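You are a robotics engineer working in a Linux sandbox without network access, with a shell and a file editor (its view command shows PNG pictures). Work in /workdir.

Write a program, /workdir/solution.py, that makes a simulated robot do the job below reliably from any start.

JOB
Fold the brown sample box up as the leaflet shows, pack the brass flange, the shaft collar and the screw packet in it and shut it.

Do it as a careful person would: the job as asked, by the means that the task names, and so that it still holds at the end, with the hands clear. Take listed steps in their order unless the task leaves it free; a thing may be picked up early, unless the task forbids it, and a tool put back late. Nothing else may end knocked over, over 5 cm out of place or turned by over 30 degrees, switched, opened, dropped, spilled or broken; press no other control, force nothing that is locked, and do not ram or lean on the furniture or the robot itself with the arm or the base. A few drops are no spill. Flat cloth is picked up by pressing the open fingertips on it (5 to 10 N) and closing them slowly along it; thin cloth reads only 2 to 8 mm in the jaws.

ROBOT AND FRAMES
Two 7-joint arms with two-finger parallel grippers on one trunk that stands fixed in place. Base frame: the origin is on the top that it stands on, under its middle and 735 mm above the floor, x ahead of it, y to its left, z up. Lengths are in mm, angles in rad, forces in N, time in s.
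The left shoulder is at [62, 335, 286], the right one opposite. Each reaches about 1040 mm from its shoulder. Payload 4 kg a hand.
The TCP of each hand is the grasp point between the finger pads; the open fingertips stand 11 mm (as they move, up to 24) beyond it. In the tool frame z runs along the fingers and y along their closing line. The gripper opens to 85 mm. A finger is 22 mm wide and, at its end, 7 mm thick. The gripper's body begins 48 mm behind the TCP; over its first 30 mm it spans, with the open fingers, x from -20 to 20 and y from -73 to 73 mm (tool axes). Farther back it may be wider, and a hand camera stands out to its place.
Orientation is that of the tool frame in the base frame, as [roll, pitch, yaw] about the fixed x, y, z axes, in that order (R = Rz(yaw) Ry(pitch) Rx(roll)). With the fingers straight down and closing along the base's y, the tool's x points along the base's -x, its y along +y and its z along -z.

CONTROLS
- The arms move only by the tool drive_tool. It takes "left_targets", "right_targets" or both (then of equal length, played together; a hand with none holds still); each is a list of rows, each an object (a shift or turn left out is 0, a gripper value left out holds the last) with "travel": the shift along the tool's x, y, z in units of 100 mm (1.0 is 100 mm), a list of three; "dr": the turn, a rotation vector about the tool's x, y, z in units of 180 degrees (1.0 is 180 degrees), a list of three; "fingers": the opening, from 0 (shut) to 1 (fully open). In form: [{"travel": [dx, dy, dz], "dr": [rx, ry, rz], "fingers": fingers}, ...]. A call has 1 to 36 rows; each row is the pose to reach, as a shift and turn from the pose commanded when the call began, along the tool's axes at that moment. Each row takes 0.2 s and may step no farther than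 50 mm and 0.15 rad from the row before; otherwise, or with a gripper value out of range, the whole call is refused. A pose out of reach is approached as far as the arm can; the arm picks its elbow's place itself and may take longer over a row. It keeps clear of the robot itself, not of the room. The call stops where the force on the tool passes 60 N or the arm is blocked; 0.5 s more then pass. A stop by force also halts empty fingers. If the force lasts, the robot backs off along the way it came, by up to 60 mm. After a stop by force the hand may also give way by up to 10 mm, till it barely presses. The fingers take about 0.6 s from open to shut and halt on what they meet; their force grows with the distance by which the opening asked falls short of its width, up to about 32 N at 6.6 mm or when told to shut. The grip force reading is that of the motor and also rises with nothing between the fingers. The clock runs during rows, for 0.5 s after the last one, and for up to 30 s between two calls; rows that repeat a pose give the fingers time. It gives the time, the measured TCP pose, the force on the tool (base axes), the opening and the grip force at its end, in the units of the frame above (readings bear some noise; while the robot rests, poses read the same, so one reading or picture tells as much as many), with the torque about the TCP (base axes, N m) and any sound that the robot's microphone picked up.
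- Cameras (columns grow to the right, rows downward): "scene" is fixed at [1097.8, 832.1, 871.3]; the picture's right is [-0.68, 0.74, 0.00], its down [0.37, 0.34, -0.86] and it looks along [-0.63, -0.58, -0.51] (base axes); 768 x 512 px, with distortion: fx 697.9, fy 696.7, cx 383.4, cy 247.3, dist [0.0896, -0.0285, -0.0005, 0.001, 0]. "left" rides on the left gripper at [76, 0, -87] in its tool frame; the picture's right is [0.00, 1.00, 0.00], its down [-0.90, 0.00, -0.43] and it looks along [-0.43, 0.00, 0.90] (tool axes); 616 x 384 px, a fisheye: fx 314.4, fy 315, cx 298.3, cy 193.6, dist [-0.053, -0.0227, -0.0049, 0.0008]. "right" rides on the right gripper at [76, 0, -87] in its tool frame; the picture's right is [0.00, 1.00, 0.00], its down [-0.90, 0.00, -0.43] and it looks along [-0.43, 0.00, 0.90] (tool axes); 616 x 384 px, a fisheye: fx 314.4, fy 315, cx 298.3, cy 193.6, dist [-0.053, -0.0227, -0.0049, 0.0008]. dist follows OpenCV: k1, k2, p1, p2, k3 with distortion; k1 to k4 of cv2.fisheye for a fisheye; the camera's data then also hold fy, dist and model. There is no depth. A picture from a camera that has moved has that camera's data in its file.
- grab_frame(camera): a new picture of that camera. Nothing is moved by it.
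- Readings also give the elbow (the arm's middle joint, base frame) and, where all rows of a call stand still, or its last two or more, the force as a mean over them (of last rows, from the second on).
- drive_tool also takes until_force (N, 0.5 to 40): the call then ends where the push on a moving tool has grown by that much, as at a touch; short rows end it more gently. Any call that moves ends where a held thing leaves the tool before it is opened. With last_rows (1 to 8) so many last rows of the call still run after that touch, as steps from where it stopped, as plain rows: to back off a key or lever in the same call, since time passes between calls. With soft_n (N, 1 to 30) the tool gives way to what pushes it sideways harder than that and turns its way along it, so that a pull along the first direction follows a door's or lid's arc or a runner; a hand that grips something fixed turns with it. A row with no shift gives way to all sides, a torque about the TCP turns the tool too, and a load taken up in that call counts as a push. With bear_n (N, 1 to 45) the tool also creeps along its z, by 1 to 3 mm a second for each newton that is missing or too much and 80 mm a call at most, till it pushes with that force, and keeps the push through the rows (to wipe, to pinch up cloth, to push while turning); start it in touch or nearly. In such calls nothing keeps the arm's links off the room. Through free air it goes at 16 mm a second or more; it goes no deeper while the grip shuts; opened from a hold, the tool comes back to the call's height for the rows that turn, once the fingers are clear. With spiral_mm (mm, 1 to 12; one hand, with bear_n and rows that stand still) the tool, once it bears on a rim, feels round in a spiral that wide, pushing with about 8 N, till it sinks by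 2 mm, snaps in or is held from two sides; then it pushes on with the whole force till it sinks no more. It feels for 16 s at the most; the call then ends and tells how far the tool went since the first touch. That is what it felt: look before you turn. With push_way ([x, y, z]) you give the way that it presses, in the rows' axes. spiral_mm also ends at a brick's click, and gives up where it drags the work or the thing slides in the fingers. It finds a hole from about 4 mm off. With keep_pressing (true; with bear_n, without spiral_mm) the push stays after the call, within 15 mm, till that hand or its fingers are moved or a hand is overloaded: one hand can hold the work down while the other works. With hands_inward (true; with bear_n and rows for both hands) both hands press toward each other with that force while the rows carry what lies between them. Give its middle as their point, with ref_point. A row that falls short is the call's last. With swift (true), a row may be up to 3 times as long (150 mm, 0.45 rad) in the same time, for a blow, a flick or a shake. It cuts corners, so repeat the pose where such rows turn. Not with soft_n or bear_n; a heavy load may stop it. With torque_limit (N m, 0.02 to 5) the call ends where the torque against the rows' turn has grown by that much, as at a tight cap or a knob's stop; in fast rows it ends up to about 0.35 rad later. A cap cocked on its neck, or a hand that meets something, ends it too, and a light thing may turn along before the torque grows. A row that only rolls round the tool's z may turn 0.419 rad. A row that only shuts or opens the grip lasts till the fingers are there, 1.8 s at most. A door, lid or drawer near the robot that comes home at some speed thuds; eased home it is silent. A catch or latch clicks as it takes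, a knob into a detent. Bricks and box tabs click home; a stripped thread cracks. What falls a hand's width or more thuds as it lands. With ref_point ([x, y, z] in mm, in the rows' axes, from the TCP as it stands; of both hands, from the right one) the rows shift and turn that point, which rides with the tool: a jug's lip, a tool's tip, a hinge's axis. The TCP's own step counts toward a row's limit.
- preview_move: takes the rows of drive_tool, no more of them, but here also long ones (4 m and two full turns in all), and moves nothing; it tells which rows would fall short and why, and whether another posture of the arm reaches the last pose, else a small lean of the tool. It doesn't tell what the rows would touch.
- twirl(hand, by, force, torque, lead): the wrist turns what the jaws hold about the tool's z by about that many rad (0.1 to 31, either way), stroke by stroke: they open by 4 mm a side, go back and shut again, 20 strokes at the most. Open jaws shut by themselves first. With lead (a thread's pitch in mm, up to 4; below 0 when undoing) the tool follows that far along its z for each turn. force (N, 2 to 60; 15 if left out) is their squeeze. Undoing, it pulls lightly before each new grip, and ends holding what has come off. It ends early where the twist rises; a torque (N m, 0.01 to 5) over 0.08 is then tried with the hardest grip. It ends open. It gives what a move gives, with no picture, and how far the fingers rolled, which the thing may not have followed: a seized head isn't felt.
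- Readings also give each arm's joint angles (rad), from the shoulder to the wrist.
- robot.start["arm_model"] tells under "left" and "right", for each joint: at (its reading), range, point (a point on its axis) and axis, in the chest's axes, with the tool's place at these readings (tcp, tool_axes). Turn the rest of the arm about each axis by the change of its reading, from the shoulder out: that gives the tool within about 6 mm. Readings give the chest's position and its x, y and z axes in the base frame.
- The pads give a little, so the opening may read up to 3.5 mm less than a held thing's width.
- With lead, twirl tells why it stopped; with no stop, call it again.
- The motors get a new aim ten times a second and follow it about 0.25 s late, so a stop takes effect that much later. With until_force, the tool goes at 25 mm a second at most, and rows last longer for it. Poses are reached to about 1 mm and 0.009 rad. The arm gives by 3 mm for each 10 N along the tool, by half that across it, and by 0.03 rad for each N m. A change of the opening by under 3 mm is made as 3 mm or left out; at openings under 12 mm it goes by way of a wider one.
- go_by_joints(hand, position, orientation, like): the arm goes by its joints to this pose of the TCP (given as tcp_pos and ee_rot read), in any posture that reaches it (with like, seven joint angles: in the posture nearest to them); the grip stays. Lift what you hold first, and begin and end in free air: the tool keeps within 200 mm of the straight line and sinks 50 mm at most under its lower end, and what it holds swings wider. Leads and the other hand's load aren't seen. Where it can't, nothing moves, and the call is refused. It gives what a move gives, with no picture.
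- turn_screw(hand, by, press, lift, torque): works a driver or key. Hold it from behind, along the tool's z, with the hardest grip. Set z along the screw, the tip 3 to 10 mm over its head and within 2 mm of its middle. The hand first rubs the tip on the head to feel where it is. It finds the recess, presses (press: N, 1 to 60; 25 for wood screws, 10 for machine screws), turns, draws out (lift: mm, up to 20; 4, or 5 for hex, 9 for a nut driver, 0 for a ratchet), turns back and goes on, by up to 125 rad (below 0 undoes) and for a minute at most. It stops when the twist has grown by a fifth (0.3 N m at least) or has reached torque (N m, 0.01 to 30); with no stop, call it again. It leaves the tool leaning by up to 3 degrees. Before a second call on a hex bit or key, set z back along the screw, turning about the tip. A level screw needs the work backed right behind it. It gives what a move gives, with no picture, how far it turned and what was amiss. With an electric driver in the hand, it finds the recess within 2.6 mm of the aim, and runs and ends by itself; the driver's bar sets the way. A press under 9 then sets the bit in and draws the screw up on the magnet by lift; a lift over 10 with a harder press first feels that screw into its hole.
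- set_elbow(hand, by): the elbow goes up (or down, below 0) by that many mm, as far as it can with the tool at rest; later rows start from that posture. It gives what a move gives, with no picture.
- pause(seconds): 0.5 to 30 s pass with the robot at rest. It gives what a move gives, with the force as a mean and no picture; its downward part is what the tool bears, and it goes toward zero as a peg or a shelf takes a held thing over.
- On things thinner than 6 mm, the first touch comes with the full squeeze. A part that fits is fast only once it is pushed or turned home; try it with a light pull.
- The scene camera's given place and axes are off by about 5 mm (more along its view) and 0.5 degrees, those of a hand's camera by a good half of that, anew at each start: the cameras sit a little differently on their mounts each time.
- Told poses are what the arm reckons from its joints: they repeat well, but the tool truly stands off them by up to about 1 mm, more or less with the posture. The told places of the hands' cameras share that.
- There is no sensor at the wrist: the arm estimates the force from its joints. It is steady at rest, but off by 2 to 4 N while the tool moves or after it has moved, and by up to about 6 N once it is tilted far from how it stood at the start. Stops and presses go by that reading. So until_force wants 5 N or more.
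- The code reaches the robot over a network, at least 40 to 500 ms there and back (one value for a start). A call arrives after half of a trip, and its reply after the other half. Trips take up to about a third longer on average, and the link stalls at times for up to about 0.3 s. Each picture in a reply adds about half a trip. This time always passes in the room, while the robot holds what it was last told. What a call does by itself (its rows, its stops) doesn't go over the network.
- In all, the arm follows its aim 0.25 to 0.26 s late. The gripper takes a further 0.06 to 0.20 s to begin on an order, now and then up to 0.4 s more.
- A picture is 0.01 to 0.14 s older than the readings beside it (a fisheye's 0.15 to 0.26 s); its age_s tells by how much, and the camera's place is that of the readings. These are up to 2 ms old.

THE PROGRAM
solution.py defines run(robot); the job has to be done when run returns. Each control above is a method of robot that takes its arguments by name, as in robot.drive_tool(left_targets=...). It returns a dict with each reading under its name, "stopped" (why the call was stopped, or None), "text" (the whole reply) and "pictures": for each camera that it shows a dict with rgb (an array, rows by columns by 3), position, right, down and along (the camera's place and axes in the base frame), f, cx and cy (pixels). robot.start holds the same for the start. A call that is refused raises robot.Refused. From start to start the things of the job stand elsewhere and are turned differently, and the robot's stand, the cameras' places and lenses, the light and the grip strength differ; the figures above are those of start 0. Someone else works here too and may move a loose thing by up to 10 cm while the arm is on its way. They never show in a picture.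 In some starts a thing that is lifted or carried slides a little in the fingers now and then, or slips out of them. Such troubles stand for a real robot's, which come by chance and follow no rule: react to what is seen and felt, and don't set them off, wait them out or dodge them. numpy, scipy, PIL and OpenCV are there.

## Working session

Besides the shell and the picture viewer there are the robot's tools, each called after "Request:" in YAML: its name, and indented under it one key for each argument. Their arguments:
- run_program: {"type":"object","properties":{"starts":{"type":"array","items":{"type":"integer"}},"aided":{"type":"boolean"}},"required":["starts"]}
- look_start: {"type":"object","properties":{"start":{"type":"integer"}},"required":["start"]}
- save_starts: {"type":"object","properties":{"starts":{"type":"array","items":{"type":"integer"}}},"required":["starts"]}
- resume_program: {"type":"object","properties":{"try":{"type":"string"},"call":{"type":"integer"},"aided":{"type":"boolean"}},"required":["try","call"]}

Start 0 reads:
t: 0.0
left_tcp_pos: [541.4, 47.3, 323.8]
left_ee_rot: [3.141, 0.0, 3.142]
left_wrist_force: [0.0, 0.0, 0.0]
left_ft_torque: [0.0, 0.0, 0.0]
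left_opening: 85.3
left_gripper_force: 0.1
left_joint angles: [0.365, 0.648, -0.374, 0.929, 0.222, 1.599, 2.48]
left_elbow: [297.0, 246.1, 623.1]
right_tcp_pos: [557.1, -454.7, 255.7]
right_ee_rot: [-3.141, 0.0, 3.142]
right_wrist_force: [0.0, 0.0, 0.0]
right_ft_torque: [0.0, 0.0, 0.0]
right_opening: 85.3
right_gripper_force: 0.1
right_joint angles: [0.244, 0.625, 0.888, 1.346, -0.48, 1.391, -2.51]
right_elbow: [304.7, -276.9, 624.0]
chest position: [0.0, 0.1, 285.9]
chest axes: [[1.0, -0.0004, 0.0], [0.0004, 1.0, 0.0], [0.0, 0.0, 1.0]]
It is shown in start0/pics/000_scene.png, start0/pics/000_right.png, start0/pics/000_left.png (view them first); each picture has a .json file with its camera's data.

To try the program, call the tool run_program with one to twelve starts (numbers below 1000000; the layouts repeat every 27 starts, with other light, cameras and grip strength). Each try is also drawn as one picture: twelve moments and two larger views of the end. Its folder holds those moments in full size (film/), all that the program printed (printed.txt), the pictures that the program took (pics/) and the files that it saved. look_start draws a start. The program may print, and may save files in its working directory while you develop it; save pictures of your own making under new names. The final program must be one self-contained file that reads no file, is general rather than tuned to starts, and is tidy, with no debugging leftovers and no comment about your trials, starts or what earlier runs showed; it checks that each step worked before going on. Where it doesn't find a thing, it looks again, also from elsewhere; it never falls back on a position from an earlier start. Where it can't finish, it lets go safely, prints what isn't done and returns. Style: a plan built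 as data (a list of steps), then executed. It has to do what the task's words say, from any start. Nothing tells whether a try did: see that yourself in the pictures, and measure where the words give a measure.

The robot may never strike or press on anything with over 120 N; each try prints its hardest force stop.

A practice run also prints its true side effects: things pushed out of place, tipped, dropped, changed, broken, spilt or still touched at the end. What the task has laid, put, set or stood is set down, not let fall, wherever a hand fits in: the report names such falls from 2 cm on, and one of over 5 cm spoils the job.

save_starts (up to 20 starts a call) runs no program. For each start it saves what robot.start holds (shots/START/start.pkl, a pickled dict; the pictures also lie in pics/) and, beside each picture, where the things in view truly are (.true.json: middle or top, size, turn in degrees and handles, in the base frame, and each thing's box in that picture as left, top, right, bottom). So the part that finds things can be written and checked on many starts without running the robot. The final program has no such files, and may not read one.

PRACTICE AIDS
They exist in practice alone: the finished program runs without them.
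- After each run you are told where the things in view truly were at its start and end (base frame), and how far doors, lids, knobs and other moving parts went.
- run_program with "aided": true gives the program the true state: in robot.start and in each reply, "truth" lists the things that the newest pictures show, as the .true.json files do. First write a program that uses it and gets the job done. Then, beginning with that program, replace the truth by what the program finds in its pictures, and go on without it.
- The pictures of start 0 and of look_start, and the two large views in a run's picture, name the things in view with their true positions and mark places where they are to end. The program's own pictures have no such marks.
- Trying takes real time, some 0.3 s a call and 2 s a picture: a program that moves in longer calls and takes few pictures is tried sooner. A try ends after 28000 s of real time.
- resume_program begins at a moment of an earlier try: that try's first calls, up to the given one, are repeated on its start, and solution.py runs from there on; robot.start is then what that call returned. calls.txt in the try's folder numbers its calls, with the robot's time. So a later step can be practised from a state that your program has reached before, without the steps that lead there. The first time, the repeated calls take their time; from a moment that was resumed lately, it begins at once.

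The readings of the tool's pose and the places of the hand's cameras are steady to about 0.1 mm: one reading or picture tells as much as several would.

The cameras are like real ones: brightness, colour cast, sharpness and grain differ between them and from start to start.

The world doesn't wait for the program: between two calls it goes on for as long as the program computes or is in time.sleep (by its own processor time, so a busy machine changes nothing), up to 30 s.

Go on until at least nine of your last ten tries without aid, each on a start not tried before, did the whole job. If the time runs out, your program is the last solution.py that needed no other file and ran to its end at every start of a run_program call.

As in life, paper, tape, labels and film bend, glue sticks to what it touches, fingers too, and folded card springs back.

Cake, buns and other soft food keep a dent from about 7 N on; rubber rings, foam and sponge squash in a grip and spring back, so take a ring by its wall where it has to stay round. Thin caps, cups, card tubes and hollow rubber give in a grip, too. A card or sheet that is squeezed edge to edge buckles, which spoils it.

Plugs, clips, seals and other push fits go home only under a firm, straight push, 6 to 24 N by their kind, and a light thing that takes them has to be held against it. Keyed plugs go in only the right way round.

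```bash
cd /workdir; ls -laR . | head -50; cat start0/pics/*.json; nproc; free -g; python3 -c "import cv2, numpy, scipy; print(cv2.__version__, numpy.__version__, scipy.__version__)"; pip list 2>/dev/null
```

```text
.:
total 16
drwxr-xr-x  4 agent agent 4096 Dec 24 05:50 .
drwxr-xr-x 22 root  root  4096 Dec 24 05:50 ..
drwxr-xr-x  2 agent agent 4096 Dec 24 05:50 pics
drwxr-xr-x  3 agent agent 4096 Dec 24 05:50 start0

./pics:
total 8
drwxr-xr-x 2 agent agent 4096 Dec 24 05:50 .
drwxr-xr-x 4 agent agent 4096 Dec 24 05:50 ..

./start0:
total 12
drwxr-xr-x 3 agent agent 4096 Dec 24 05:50 .
drwxr-xr-x 4 agent agent 4096 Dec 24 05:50 ..
drwxr-xr-x 2 agent agent 4096 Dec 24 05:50 pics

./start0/pics:
total 1108
drwxr-xr-x 2 agent agent   4096 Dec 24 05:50 .
drwxr-xr-x 3 agent agent   4096 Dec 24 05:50 ..
-rw-r--r-- 1 agent agent    266 Jan  1  1970 000_left.json
-rw-r--r-- 1 agent agent 302125 Jan  1  1970 000_left.png
-rw-r--r-- 1 agent agent    268 Jan  1  1970 000_right.json
-rw-r--r-- 1 agent agent 260116 Jan  1  1970 000_right.png
-rw-r--r-- 1 agent agent    273 Jan  1  1970 000_scene.json
-rw-r--r-- 1 agent agent 546019 Jan  1  1970 000_scene.png
{"position": [464.7, 47.0, 410.1], "right": [-0.0019, 1.0, -0.0009], "down": [0.9028, 0.0022, 0.4301], "along": [0.4301, 0.0, -0.9028], "f": 314.4, "cx": 298.3, "cy": 193.6, "fy": 315.0, "dist": [-0.053, -0.0227, -0.0049, 0.0008], "model": "fisheye", "age_s": 0.207}{"position": [480.9, -454.9, 342.2], "right": [-0.0017, 1.0, -0.0008], "down": [0.9031, 0.0019, 0.4294], "along": [0.4294, 0.0, -0.9031], "f": 314.4, "cx": 298.3, "cy": 193.6, "fy": 315.0, "dist": [-0.053, -0.0227, -0.0049, 0.0008], "model": "fisheye", "age_s": 0.196}{"position": [1097.8, 832.1, 871.3], "right": [-0.6762, 0.7367, 0.0], "down": [0.3747, 0.3439, -0.861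], "along": [-0.6343, -0.5822, -0.5086], "f": 697.9, "cx": 383.4, "cy": 247.3, "fy": 696.7, "dist": [0.0896, -0.0285, -0.0005, 0.001, 0], "model": "radial", "age_s": 0.097}2
               total        used        free      shared  buff/cache   available
Mem:               3           0           3           0           0           3
Swap:              0           0           0
4.12.0 2.3.5 1.16.1
```

View /workdir/start0/pics/000_scene.png

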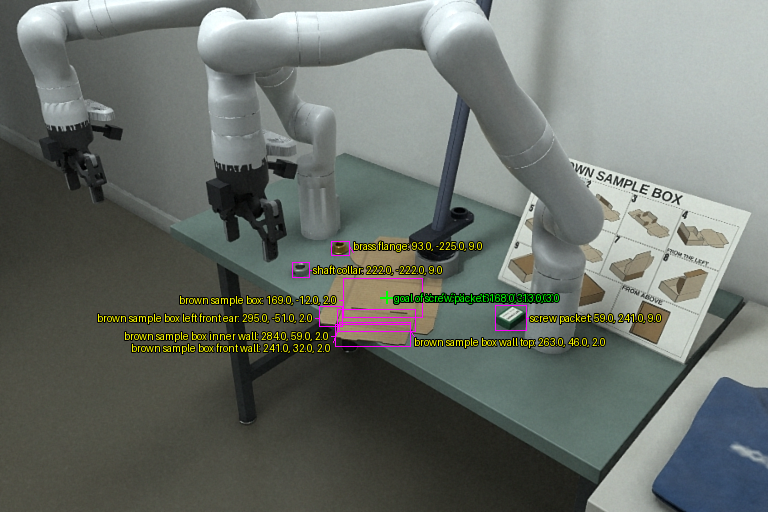

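View /workdir/start0/pics/000_left.png

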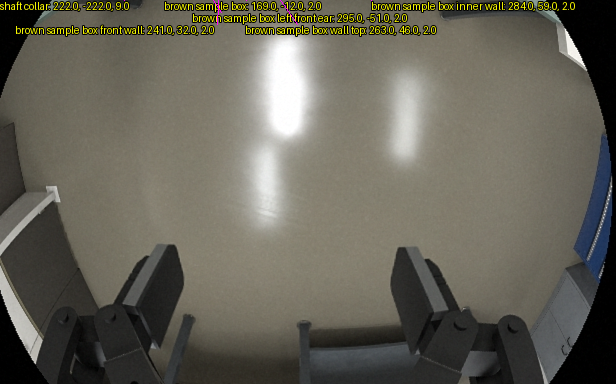

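View /workdir/start0/pics/000_right.png

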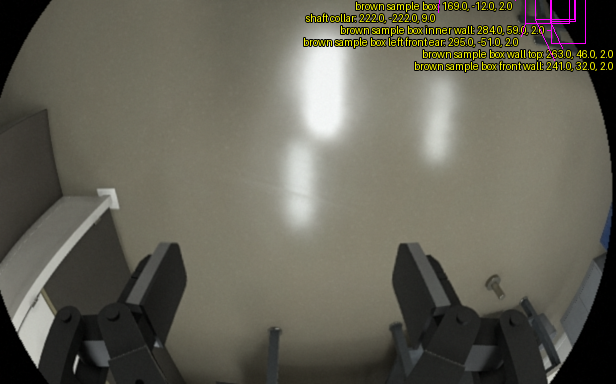

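Request:
save_starts:
  starts: [0,1,2,3,4,5,6,7,8,9,10,11,12,13]

```text
shots/0: start.pkl, pics/000_scene.true.json, pics/000_right.true.json, pics/000_left.true.json
shots/1: start.pkl, pics/000_scene.true.json, pics/000_right.true.json, pics/000_left.true.json
shots/2: start.pkl, pics/000_scene.true.json, pics/000_right.true.json, pics/000_left.true.json
shots/3: start.pkl, pics/000_scene.true.json, pics/000_right.true.json, pics/000_left.true.json
shots/4: start.pkl, pics/000_scene.true.json, pics/000_right.true.json, pics/000_left.true.json
shots/5: start.pkl, pics/000_scene.true.json, pics/000_right.true.json, pics/000_left.true.json
shots/6: start.pkl, pics/000_scene.true.json, pics/000_right.true.json, pics/000_left.true.json
shots/7: start.pkl, pics/000_scene.true.json, pics/000_right.true.json, pics/000_left.true.json
shots/8: start.pkl, pics/000_scene.true.json, pics/000_right.true.json, pics/000_left.true.json
shots/9: start.pkl, pics/000_scene.true.json, pics/000_right.true.json, pics/000_left.true.json
shots/10: start.pkl, pics/000_scene.true.json, pics/000_right.true.json, pics/000_left.true.json
shots/11: start.pkl, pics/000_scene.true.json, pics/000_right.true.json, pics/000_left.true.json
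shots/12: start.pkl, pics/000_scene.true.json, pics/000_right.true.json, pics/000_left.true.json
shots/13: start.pkl, pics/000_scene.true.json, pics/000_right.true.json, pics/000_left.true.json
```

Request:
look_start:
  start: 1

```text
t: 0.0
left_tcp_pos: [433.5, 466.8, 316.0]
left_ee_rot: [-3.142, 0.0, 3.14]
left_wrist_force: [0.0, 0.0, 0.0]
left_ft_torque: [0.0, 0.0, 0.0]
left_opening: 85.2
left_gripper_force: 0.0
left_joint angles: [0.466, 0.332, 1.129, 1.606, -0.304, 1.398, -2.447]
left_elbow: [192.1, 274.0, 681.9]
right_tcp_pos: [375.9, 21.5, 331.5]
right_ee_rot: [-3.141, 0.0, 3.14]
right_wrist_force: [0.0, 0.0, 0.0]
right_ft_torque: [0.0, 0.0, 0.0]
right_opening: 85.2
right_gripper_force: 0.2
right_joint angles: [0.869, 0.389, 0.051, 1.29, -0.019, 1.463, 2.32]
right_elbow: [167.1, -211.0, 675.0]
chest position: [0.0, -0.2, 286.0]
chest axes: [[1.0, -0.0004, 0.0], [0.0004, 1.0, 0.0], [0.0, 0.0, 1.0]]
pictures: runs/002_start1/pics/000_scene.png, runs/002_start1/pics/000_right.png, runs/002_start1/pics/000_left.png
```

Request:
save_starts:
  starts: [14,15,16,17,18,19,20,21,22,23,24,25,26]

```text
shots/14: start.pkl, pics/000_scene.true.json, pics/000_right.true.json, pics/000_left.true.json
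shots/15: start.pkl, pics/000_scene.true.json, pics/000_right.true.json, pics/000_left.true.json
shots/16: start.pkl, pics/000_scene.true.json, pics/000_right.true.json, pics/000_left.true.json
shots/17: start.pkl, pics/000_scene.true.json, pics/000_right.true.json, pics/000_left.true.json
shots/18: start.pkl, pics/000_scene.true.json, pics/000_right.true.json, pics/000_left.true.json
shots/19: start.pkl, pics/000_scene.true.json, pics/000_right.true.json, pics/000_left.true.json
shots/20: start.pkl, pics/000_scene.true.json, pics/000_right.true.json, pics/000_left.true.json
shots/21: start.pkl, pics/000_scene.true.json, pics/000_right.true.json, pics/000_left.true.json
shots/22: start.pkl, pics/000_scene.true.json, pics/000_right.true.json, pics/000_left.true.json
shots/23: start.pkl, pics/000_scene.true.json, pics/000_right.true.json, pics/000_left.true.json
shots/24: start.pkl, pics/000_scene.true.json, pics/000_right.true.json, pics/000_left.true.json
shots/25: start.pkl, pics/000_scene.true.json, pics/000_right.true.json, pics/000_left.true.json
shots/26: start.pkl, pics/000_scene.true.json, pics/000_right.true.json, pics/000_left.true.json
```

```bash
cd /workdir; cat shots/0/pics/000_scene.true.json; echo; ls shots/0/pics; python3 -c "
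import pickle
s=pickle.load(open('shots/0/start.pkl','rb'))
for k,v in s.items():
    if k!='pictures': print(k,':',v)
print({k:v for k,v in s['pictures']['left'].items() if k!='rgb'})
"
```

```text
{"time_s": 0.0, "things": [{"name": "brown sample box", "centre": [169.0, -12.0, 2.0], "size": [153.0, 123.0, 3.0], "yaw": 122.0, "tilt": 0, "foot_top_z": [0.0, 3.0], "box": [343, 278, 422, 317]}, {"name": "brass flange", "centre": [93.0, -225.0, 9.0], "size": [44.0, 44.0, 18.0], "yaw": 13.0, "tilt": 0, "foot_top_z": [0.0, 18.0], "box": [331, 241, 349, 255]}, {"name": "brown sample box inside", "top": [168.0, -13.0, 3.0], "size": [126.0, 86.0], "yaw": 122.0}, {"name": "shaft collar", "centre": [222.0, -222.0, 9.0], "size": [40.0, 40.0, 17.0], "yaw": 97.0, "tilt": 0, "foot_top_z": [0.0, 17.0], "box": [292, 262, 309, 277]}, {"name": "screw packet", "centre": [59.0, 241.0, 9.0], "size": [55.0, 36.0, 18.0], "yaw": -3.0, "tilt": 0, "foot_top_z": [0.0, 18.0], "box": [495, 305, 526, 330]}, {"name": "brown sample box inner wall", "centre": [284.0, 59.0, 2.0], "handles": [[296.0, 67.0, 2.0]], "moves": "turns", "axis": [0.53, -0.85, 0.0], "pivot": [265.0, 48.0, 2.0], "now": -0.0, "shut_open": [90.0, 0.0], "box": [335, 324, 410, 346]}, {"name": "brown sample box left front ear", "centre": [295.0, -51.0, 2.0], "handles": [[309.0, -31.0, 2.0]], "moves": "turns", "axis": [0.53, -0.85, 0.0], "pivot": [271.0, -66.0, 2.0], "now": -0.0, "shut_open": [90.0, 0.0], "box": [319, 306, 342, 326]}, {"name": "brown sample box wall top", "centre": [263.0, 46.0, 2.0], "moves": "turns", "axis": [0.53, -0.85, 0.0], "pivot": [260.0, 44.0, 2.0], "now": -0.0, "shut_open": [90.0, 0.0], "box": [339, 322, 410, 331]}, {"name": "brown sample box front wall", "centre": [241.0, 32.0, 2.0], "moves": "turns", "axis":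 [0.53, -0.85, 0.0], "pivot": [221.0, 20.0, 2.0], "now": -0.0, "shut_open": [90.0, 0.0], "box": [337, 309, 415, 331]}]}
000_left.json
000_left.png
000_left.true.json
000_right.json
000_right.png
000_right.true.json
000_scene.json
000_scene.png
000_scene.true.json
stopped : None
text : t: 0.0
left_tcp_pos: [541.4, 47.3, 323.8]
left_ee_rot: [3.141, 0.0, 3.142]
left_wrist_force: [0.0, 0.0, 0.0]
left_ft_torque: [0.0, 0.0, 0.0]
left_opening: 85.3
left_gripper_force: 0.1
left_joint angles: [0.365, 0.648, -0.374, 0.929, 0.222, 1.599, 2.48]
left_elbow: [297.0, 246.1, 623.1]
right_tcp_pos: [557.1, -454.7, 255.7]
right_ee_rot: [-3.141, 0.0, 3.142]
right_wrist_force: [0.0, 0.0, 0.0]
right_ft_torque: [0.0, 0.0, 0.0]
right_opening: 85.3
right_gripper_force: 0.1
right_joint angles: [0.244, 0.625, 0.888, 1.346, -0.48, 1.391, -2.51]
right_elbow: [304.7, -276.9, 624.0]
chest position: [0.0, 0.1, 285.9]
chest axes: [[1.0, -0.0004, 0.0], [0.0004, 1.0, 0.0], [0.0, 0.0, 1.0]]
t : 0.0
left_tcp_pos : [541.4, 47.3, 323.8]
left_ee_rot : [3.141, 0.0, 3.142]
left_wrist_force : [0.0, 0.0, 0.0]
left_ft_torque : [0.0, 0.0, 0.0]
left_opening : 85.3
left_gripper_force : 0.1
left_joint angles : [0.365, 0.648, -0.374, 0.929, 0.222, 1.599, 2.48]
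left_elbow : [297.0, 246.1, 623.1]
right_tcp_pos : [557.1, -454.7, 255.7]
right_ee_rot : [-3.141, 0.0, 3.142]
right_wrist_force : [0.0, 0.0, 0.0]
right_ft_torque : [0.0, 0.0, 0.0]
right_opening : 85.3
right_gripper_force : 0.1
right_joint angles : [0.244, 0.625, 0.888, 1.346, -0.48, 1.391, -2.51]
right_elbow : [304.7, -276.9, 624.0]
chest position : [0.0, 0.1, 285.9]
chest axes : [[1.0, -0.0004, 0.0], [0.0004, 1.0, 0.0], [0.0, 0.0, 1.0]]
arm_model : {'left': {'at': [0.36408, 0.64699, -0.37385, 0.92921, 0.22166, 1.59855, 2.48064], 'range': [[-3.05433, 3.05433], [-2.19911, 2.19911], [-3.05433, 3.05433], [0.03491, 2.53073], [-3.05433, 3.05433], [-2.04204, 2.04204], [-3.05433, 3.05433]], 'point': [[60.0, 330.0, -128.3], [61.9, 335.0, 0.0], [182.7, 295.8, 167.9], [297.3, 245.8, 337.2], [457.9, 113.0, 344.4], [541.4, 47.8, 347.4], [541.3, 47.6, 179.9]], 'axis': [[0.0, 0.0, -1.0], [0.3561, 0.9344, 0.0], [0.5633, -0.2147, 0.7979], [0.6038, 0.7661, -0.2201], [0.789, -0.6138, 0.028], [0.614, 0.7893, -0.0004], [-0.0001, -0.0004, -1.0]], 'slides': [False, False, False, False, False, False, False], 'tcp': [541.3, 47.5, 37.9], 'tool_axes': [[-1.0, 0.0003, 0.0001], [0.0003, 1.0, -0.0004], [-0.0001, -0.0004, -1.0]]}, 'right': {'at': [0.24487, 0.62535, 0.8889, 1.34513, -0.47997, 1.3919, -2.50961], 'range': [[-3.05433, 3.05433], [-2.19911, 2.19911], [-3.05433, 3.05433], [0.03491, 2.53073], [-3.05433, 3.05433], [-2.04204, 2.04204], [-3.05433, 3.05433]], 'point': [[60.0, -330.0, -128.3], [61.3, -335.2, 0.0], [182.3, -311.5, 170.6], [304.7, -276.8, 338.3], [473.1, -393.1, 298.2], [557.3, -454.6, 279.3], [557.3, -454.5, 111.9]], 'axis': [[0.0, 0.0, 1.0], [-0.2425, 0.9701, 0.0], [-0.5679, -0.142, -0.8108], [0.4578, 0.7641, -0.4545], [-0.7937, 0.5816, 0.1782], [0.591, 0.8066, -0.0002], [0.0003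, 0.0, 1.0]], 'slides': [False, False, False, False, False, False, False], 'tcp': [557.3, -454.5, -30.2], 'tool_axes': [[-1.0, 0.0004, 0.0003], [0.0004, 1.0, 0.0], [-0.0003, 0.0, -1.0]]}}
{'position': array([464.7,  47. , 410.1]), 'right': array([-1.9e-03,  1.0e+00, -9.0e-04]), 'down': array([0.9028, 0.0022, 0.4301]), 'along': array([ 0.4301,  0.    , -0.9028]), 'f': 314.4, 'cx': 298.3, 'cy': 193.6, 'fy': 315.0, 'dist': array([-0.053 , -0.0227, -0.0049,  0.0008]), 'model': 'fisheye', 'age_s': 0.207}
```

View /workdir/runs/002_start1/pics/000_scene.png

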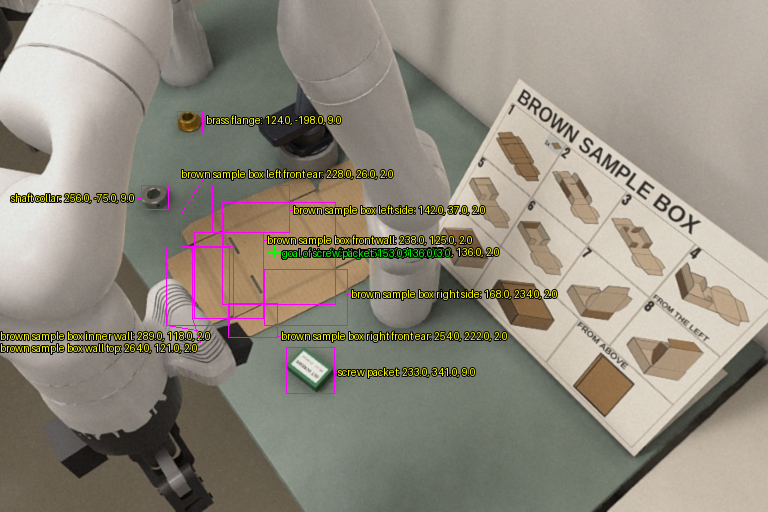

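```bash
cd /workdir; mkdir -p my; cat > my/mont.py <<'E'
import cv2, numpy as np, sys
def mont(files, out, cols=3, scale=1.0, labels=None):
    ims=[]
    for i,f in enumerate(files):
        im=cv2.imread(f) if isinstance(f,str) else f.copy()
        im=cv2.resize(im,None,fx=scale,fy=scale,interpolation=cv2.INTER_AREA if scale<1 else cv2.INTER_CUBIC)
        t=labels[i] if labels else (f[-28:] if isinstance(f,str) else str(i))
        cv2.putText(im,t,(4,16),0,0.5,(0,255,255),1)
        ims.append(im)
    h=max(i.shape[0] for i in ims); w=max(i.shape[1] for i in ims)
    rows=(len(ims)+cols-1)//cols
    M=np.zeros((rows*h,cols*w,3),np.uint8)
    for k,im in enumerate(ims):
        M[k//cols*h:k//cols*h+im.shape[0],k%cols*w:k%cols*w+im.shape[1]]=im
    cv2.imwrite(out,M)
if __name__=='__main__':
    mont(sys.argv[4:],sys.argv[1],int(sys.argv[2]),float(sys.argv[3]))
E
python3 my/mont.py my/m1.png 3 0.8 $(for i in 0 1 2 3 4 5 6 7 8; do echo shots/$i/pics/000_scene.png; done)
python3 my/mont.py my/m2.png 3 0.8 $(for i in 9 10 11 12 13 14 15 16 17; do echo shots/$i/pics/000_scene.png; done)
python3 my/mont.py my/m3.png 3 0.8 $(for i in 18 19 20 21 22 23 24 25 26; do echo shots/$i/pics/000_scene.png; done)
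python3 - <<'E'
import json,pickle,glob
for i in range(27):
    T={}
    for f in glob.glob(f'shots/{i}/pics/*.true.json'):
        for t in json.load(open(f))['things']: T[t['name']]=t
    s=pickle.load(open(f'shots/{i}/start.pkl','rb'))
    def g(n): 
        t=T.get(n); 
        return None if t is None else (t['centre'][:2],t['yaw'],t['size'])
    print(i,g('brown sample box'),g('brass flange'),g('shaft collar'),g('screw packet'), T.get('brown sample box front wall',{}).get('axis'))
    print('    ',s['left_tcp_pos'],s['right_tcp_pos'],s['pictures']['scene']['position'],s['arm_model']['left']['point'][1], [n for n in T if not n.startswith('brown') and n not in('brass flange','shaft collar','screw packet')])
E
```

```text
0 ([169.0, -12.0], 122.0, [153.0, 123.0, 3.0]) ([93.0, -225.0], 13.0, [44.0, 44.0, 18.0]) ([222.0, -222.0], 97.0, [40.0, 40.0, 17.0]) ([59.0, 241.0], -3.0, [55.0, 36.0, 18.0]) [0.53, -0.85, 0.0]
     [541.4, 47.3, 323.8] [557.1, -454.7, 255.7] [1097.8  832.1  871.3] [61.9, 335.0, 0.0] []
1 ([155.0, 136.0], 82.0, [153.0, 123.0, 3.0]) ([124.0, -198.0], 179.0, [44.0, 44.0, 18.0]) ([256.0, -75.0], 169.0, [40.0, 40.0, 17.0]) ([233.0, 341.0], -77.0, [55.0, 36.0, 18.0]) [-0.13, -0.99, 0.0]
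     [433.5, 466.8, 316.0] [375.9, 21.5, 331.5] [411.1 749.1 913.2] [62.4, 334.8, 0.0] []
2 ([140.0, 100.0], -108.0, [153.0, 123.0, 3.0]) ([140.0, 266.0], -169.0, [44.0, 44.0, 18.0]) ([258.0, 243.0], 76.0, [40.0, 40.0, 17.0]) ([27.0, -156.0], 79.0, [55.0, 36.0, 18.0]) None
     [362.0, 534.4, 341.3] [376.1, 14.5, 309.4] [-192.4 -212.4 1145.5] [58.9, 335.3, 0.0] ['leaflet']
3 ([227.0, 26.0], 111.0, [153.0, 123.0, 3.0]) ([173.0, -150.0], -31.0, [44.0, 44.0, 18.0]) ([159.0, -221.0], -161.0, [40.0, 40.0, 17.0]) ([236.0, 214.0], -5.0, [55.0, 36.0, 18.0]) [0.35, -0.94, 0.0]
     [445.9, 111.6, 318.3] [504.9, -201.6, 271.9] [ 534.2 1192.1  819. ] [60.6, 335.3, 0.0] []
4 ([178.0, 102.0], 110.0, [153.0, 123.0, 3.0]) ([58.0, -161.0], -27.0, [44.0, 44.0, 18.0]) ([216.0, -102.0], 99.0, [40.0, 40.0, 17.0]) ([224.0, 360.0], 56.0, [55.0, 36.0, 18.0]) [0.35, -0.94, 0.0]
     [425.8, 460.1, 301.7] [372.1, -51.6, 318.8] [316.3 933.9 744.4] [60.4, 335.4, 0.0] []
5 ([138.0, -71.0], 105.0, [153.0, 123.0, 3.0]) ([256.0, -202.0], -86.0, [44.0, 44.0, 18.0]) ([173.0, -244.0], 64.0, [40.0, 40.0, 17.0]) ([225.0, 199.0], -160.0, [55.0, 36.0, 18.0]) [0.26, -0.97, 0.0]
     [542.8, -27.8, 279.8] [442.9, -441.5, 293.4] [ 381.3  -71.2 1136.8] [62.8, 334.6, 0.0] []
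6 ([181.0, 64.0], 82.0, [153.0, 123.0, 3.0]) ([194.0, -85.0], -107.0, [44.0, 44.0, 18.0]) ([86.0, -210.0], 151.0, [40.0, 40.0, 17.0]) ([244.0, 263.0], -117.0, [55.0, 36.0, 18.0]) [-0.14, -0.99, 0.0]
     [448.8, 307.0, 271.7] [432.4, -155.7, 340.3] [429.8 829.1 813.7] [56.2, 333.8, 0.0] []
7 ([147.0, 6.0], 65.0, [153.0, 123.0, 3.0]) ([101.0, -209.0], 139.0, [44.0, 44.0, 18.0]) ([205.0, -166.0], 90.0, [40.0, 40.0, 17.0]) ([182.0, 304.0], -94.0, [55.0, 36.0, 18.0]) [-0.43, -0.9, 0.0]
     [495.7, 222.3, 247.0] [480.2, -254.2, 243.7] [ 543.6  545.4 1364.5] [59.1, 335.3, 0.0] []
8 ([204.0, -133.0], 116.0, [153.0, 123.0, 3.0]) ([309.0, -309.0], 55.0, [44.0, 44.0, 18.0]) ([211.0, -305.0], 28.0, [40.0, 40.0, 17.0]) ([282.0, 153.0], -96.0, [55.0, 36.0, 18.0]) [0.43, -0.9, 0.0]
     [542.5, -30.5, 300.1] [365.4, -566.2, 340.9] [ 711.6 -338.2 1448.6] [62.6, 334.7, 0.0] []
9 ([155.0, 114.0], 99.0, [153.0, 123.0, 3.0]) ([104.0, -68.0], -118.0, [44.0, 44.0, 18.0]) ([92.0, -152.0], 25.0, [40.0, 40.0, 17.0]) ([243.0, 309.0], -20.0, [55.0, 36.0, 18.0]) [0.16, -0.99, 0.0]
     [477.1, 458.0, 331.8] [374.7, -33.5, 289.1] [570.7 895.7 818.8] [62.2, 334.9, 0.0] []
10 ([170.0, -23.0], 117.0, [153.0, 123.0, 3.0]) ([177.0, -236.0], 18.0, [44.0, 44.0, 18.0]) ([44.0, -241.0], 72.0, [40.0, 40.0, 17.0]) ([155.0, 224.0], 149.0, [55.0, 36.0, 18.0]) [0.46, -0.89, 0.0]
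     [541.1, 50.3, 311.2] [422.5, -397.8, 286.3] [810.5 565.7 714.6] [61.9, 335.0, 0.0] []
11 ([156.0, 25.0], 55.0, [153.0, 123.0, 3.0]) ([90.0, -173.0], -165.0, [44.0, 44.0, 18.0]) ([191.0, -219.0], 92.0, [40.0, 40.0, 17.0]) ([161.0, 295.0], -165.0, [55.0, 36.0, 18.0]) [-0.58, -0.82, 0.0]
     [433.9, 150.5, 328.7] [513.8, -177.3, 233.9] [ 956.5 1360.3 1052.6] [59.7, 335.4, 0.0] []
12 ([57.0, -186.0], -88.0, [153.0, 123.0, 3.0]) ([186.0, -14.0], 20.0, [44.0, 44.0, 18.0]) ([81.0, -37.0], -78.0, [40.0, 40.0, 17.0]) ([23.0, -464.0], -78.0, [55.0, 36.0, 18.0]) None
     [369.6, -67.3, 266.9] [407.5, -632.0, 281.5] [-242.7 -472.5  982.2] [64.4, 333.1, 0.0] ['leaflet']
13 ([193.0, 44.0], 75.0, [153.0, 123.0, 3.0]) ([202.0, -171.0], -125.0, [44.0, 44.0, 18.0]) ([33.0, -203.0], 30.0, [40.0, 40.0, 17.0]) ([211.0, 239.0], 147.0, [55.0, 36.0, 18.0]) [-0.27, -0.96, 0.0]
     [426.2, 172.1, 307.5] [411.9, -204.0, 339.1] [ 666.4 1611.4  793.7] [59.8, 335.4, 0.0] []
14 ([211.0, 14.0], 83.0, [153.0, 123.0, 3.0]) ([303.0, -251.0], 180.0, [44.0, 44.0, 18.0]) ([155.0, -135.0], -57.0, [40.0, 40.0, 17.0]) ([175.0, 335.0], 123.0, [55.0, 36.0, 18.0]) [-0.12, -0.99, 0.0]
     [432.9, 157.2, 254.4] [478.1, -258.7, 289.5] [ 1337.  -1157.7   486.5] [59.6, 335.4, 0.0] []
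15 ([180.0, 85.0], -64.0, [153.0, 123.0, 3.0]) ([43.0, 232.0], 139.0, [44.0, 44.0, 18.0]) ([143.0, 271.0], -152.0, [40.0, 40.0, 17.0]) ([43.0, -165.0], 161.0, [55.0, 36.0, 18.0]) [-0.44, 0.9, 0.0]
     [421.8, 623.0, 260.7] [374.0, 37.8, 241.2] [-1035.5 -1554.9  1373.9] [57.1, 334.5, 0.0] []
16 ([149.0, 122.0], 91.0, [153.0, 123.0, 3.0]) ([89.0, -27.0], -172.0, [44.0, 44.0, 18.0]) ([17.0, -191.0], -44.0, [40.0, 40.0, 17.0]) ([171.0, 336.0], 13.0, [55.0, 36.0, 18.0]) [0.01, -1.0, 0.0]
     [443.7, 607.3, 249.0] [373.9, 45.7, 256.8] [ 812.6  851.5 1108.7] [57.9, 334.9, 0.0] []
17 ([157.0, 59.0], 108.0, [153.0, 123.0, 3.0]) ([77.0, -240.0], -173.0, [44.0, 44.0, 18.0]) ([213.0, -161.0], 129.0, [40.0, 40.0, 17.0]) ([199.0, 295.0], -118.0, [55.0, 36.0, 18.0]) [0.31, -0.95, 0.0]
     [427.4, 170.3, 280.8] [484.2, -245.7, 246.9] [-96.8  -2.4 801.5] [59.5, 335.4, 0.0] []
18 ([167.0, -32.0], -94.0, [153.0, 123.0, 3.0]) ([112.0, 118.0], 113.0, [44.0, 44.0, 18.0]) ([292.0, 191.0], -118.0, [40.0, 40.0, 17.0]) ([99.0, -224.0], -67.0, [55.0, 36.0, 18.0]) None
     [426.7, 171.2, 342.0] [427.2, -170.2, 317.5] [ -415.9 -1118.6  1465.1] [60.1, 335.4, 0.0] ['leaflet']
19 ([82.0, -190.0], 95.0, [153.0, 123.0, 3.0]) ([155.0, -334.0], 129.0, [44.0, 44.0, 18.0]) ([251.0, -346.0], 70.0, [40.0, 40.0, 17.0]) ([238.0, 190.0], 24.0, [55.0, 36.0, 18.0]) None
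     [538.5, -72.9, 315.1] [427.0, -619.3, 257.6] [ 647.8  -68.2 1485.5] [63.2, 334.3, 0.0] []
20 ([234.0, -3.0], 85.0, [153.0, 123.0, 3.0]) ([256.0, -243.0], 132.0, [44.0, 44.0, 18.0]) ([142.0, -176.0], -160.0, [40.0, 40.0, 17.0]) ([85.0, 182.0], 123.0, [55.0, 36.0, 18.0]) [-0.09, -1.0, 0.0]
     [450.3, 89.8, 242.6] [416.3, -349.9, 266.0] [326.2 709.2 901.4] [61.4, 335.2, 0.0] []
21 ([151.0, 53.0], 109.0, [153.0, 123.0, 3.0]) ([304.0, -223.0], 86.0, [44.0, 44.0, 18.0]) ([366.0, -55.0], -151.0, [40.0, 40.0, 17.0]) ([210.0, 301.0], 135.0, [55.0, 36.0, 18.0]) [0.33, -0.94, 0.0]
     [486.4, 242.6, 242.6] [450.2, -94.0, 235.9] [ 731.6 -628.4  407.4] [58.8, 335.2, 0.0] []
22 ([132.0, -32.0], -97.0, [153.0, 123.0, 3.0]) ([8.0, 232.0], -176.0, [44.0, 44.0, 18.0]) ([147.0, 130.0], 36.0, [40.0, 40.0, 17.0]) ([98.0, -224.0], -134.0, [55.0, 36.0, 18.0]) None
     [458.8, 291.7, 286.5] [439.8, -134.6, 291.6] [ -426.2 -1270.3  1444.7] [56.5, 334.1, 0.0] ['leaflet']
23 ([211.0, -60.0], 77.0, [153.0, 123.0, 3.0]) ([200.0, -281.0], -177.0, [44.0, 44.0, 18.0]) ([158.0, -194.0], -60.0, [40.0, 40.0, 17.0]) ([114.0, 215.0], 27.0, [55.0, 36.0, 18.0]) [-0.23, -0.97, 0.0]
     [541.0, 45.4, 338.3] [410.4, -356.7, 313.6] [ 474.9 -199.9 1087.9] [62.2, 334.9, 0.0] []
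24 ([193.0, 45.0], 78.0, [153.0, 123.0, 3.0]) ([331.0, -127.0], -163.0, [44.0, 44.0, 18.0]) ([108.0, -179.0], -173.0, [40.0, 40.0, 17.0]) ([186.0, 287.0], -5.0, [55.0, 36.0, 18.0]) [-0.21, -0.98, 0.0]
     [481.4, 252.7, 287.6] [437.7, -141.5, 333.2] [-100.1   -1.8  798.8] [57.8, 334.9, 0.0] []
25 ([196.0, -46.0], 87.0, [153.0, 123.0, 3.0]) ([157.0, 131.0], -106.0, [44.0, 44.0, 18.0]) ([162.0, -300.0], 31.0, [40.0, 40.0, 17.0]) ([180.0, 217.0], -47.0, [55.0, 36.0, 18.0]) [-0.06, -1.0, 0.0]
     [425.5, 172.5, 292.5] [498.6, -216.1, 293.6] [ 299.7 1166.7  914.2] [59.7, 335.4, 0.0] []
26 ([168.0, -1.0], -108.0, [153.0, 123.0, 3.0]) ([12.0, 110.0], 101.0, [44.0, 44.0, 18.0]) ([89.0, 166.0], 82.0, [40.0, 40.0, 17.0]) ([134.0, -212.0], 90.0, [55.0, 36.0, 18.0]) None
     [481.0, 252.7, 276.9] [444.4, -115.9, 305.7] [-162.   558.   816.1] [57.3, 334.7, 0.0] ['leaflet']
```

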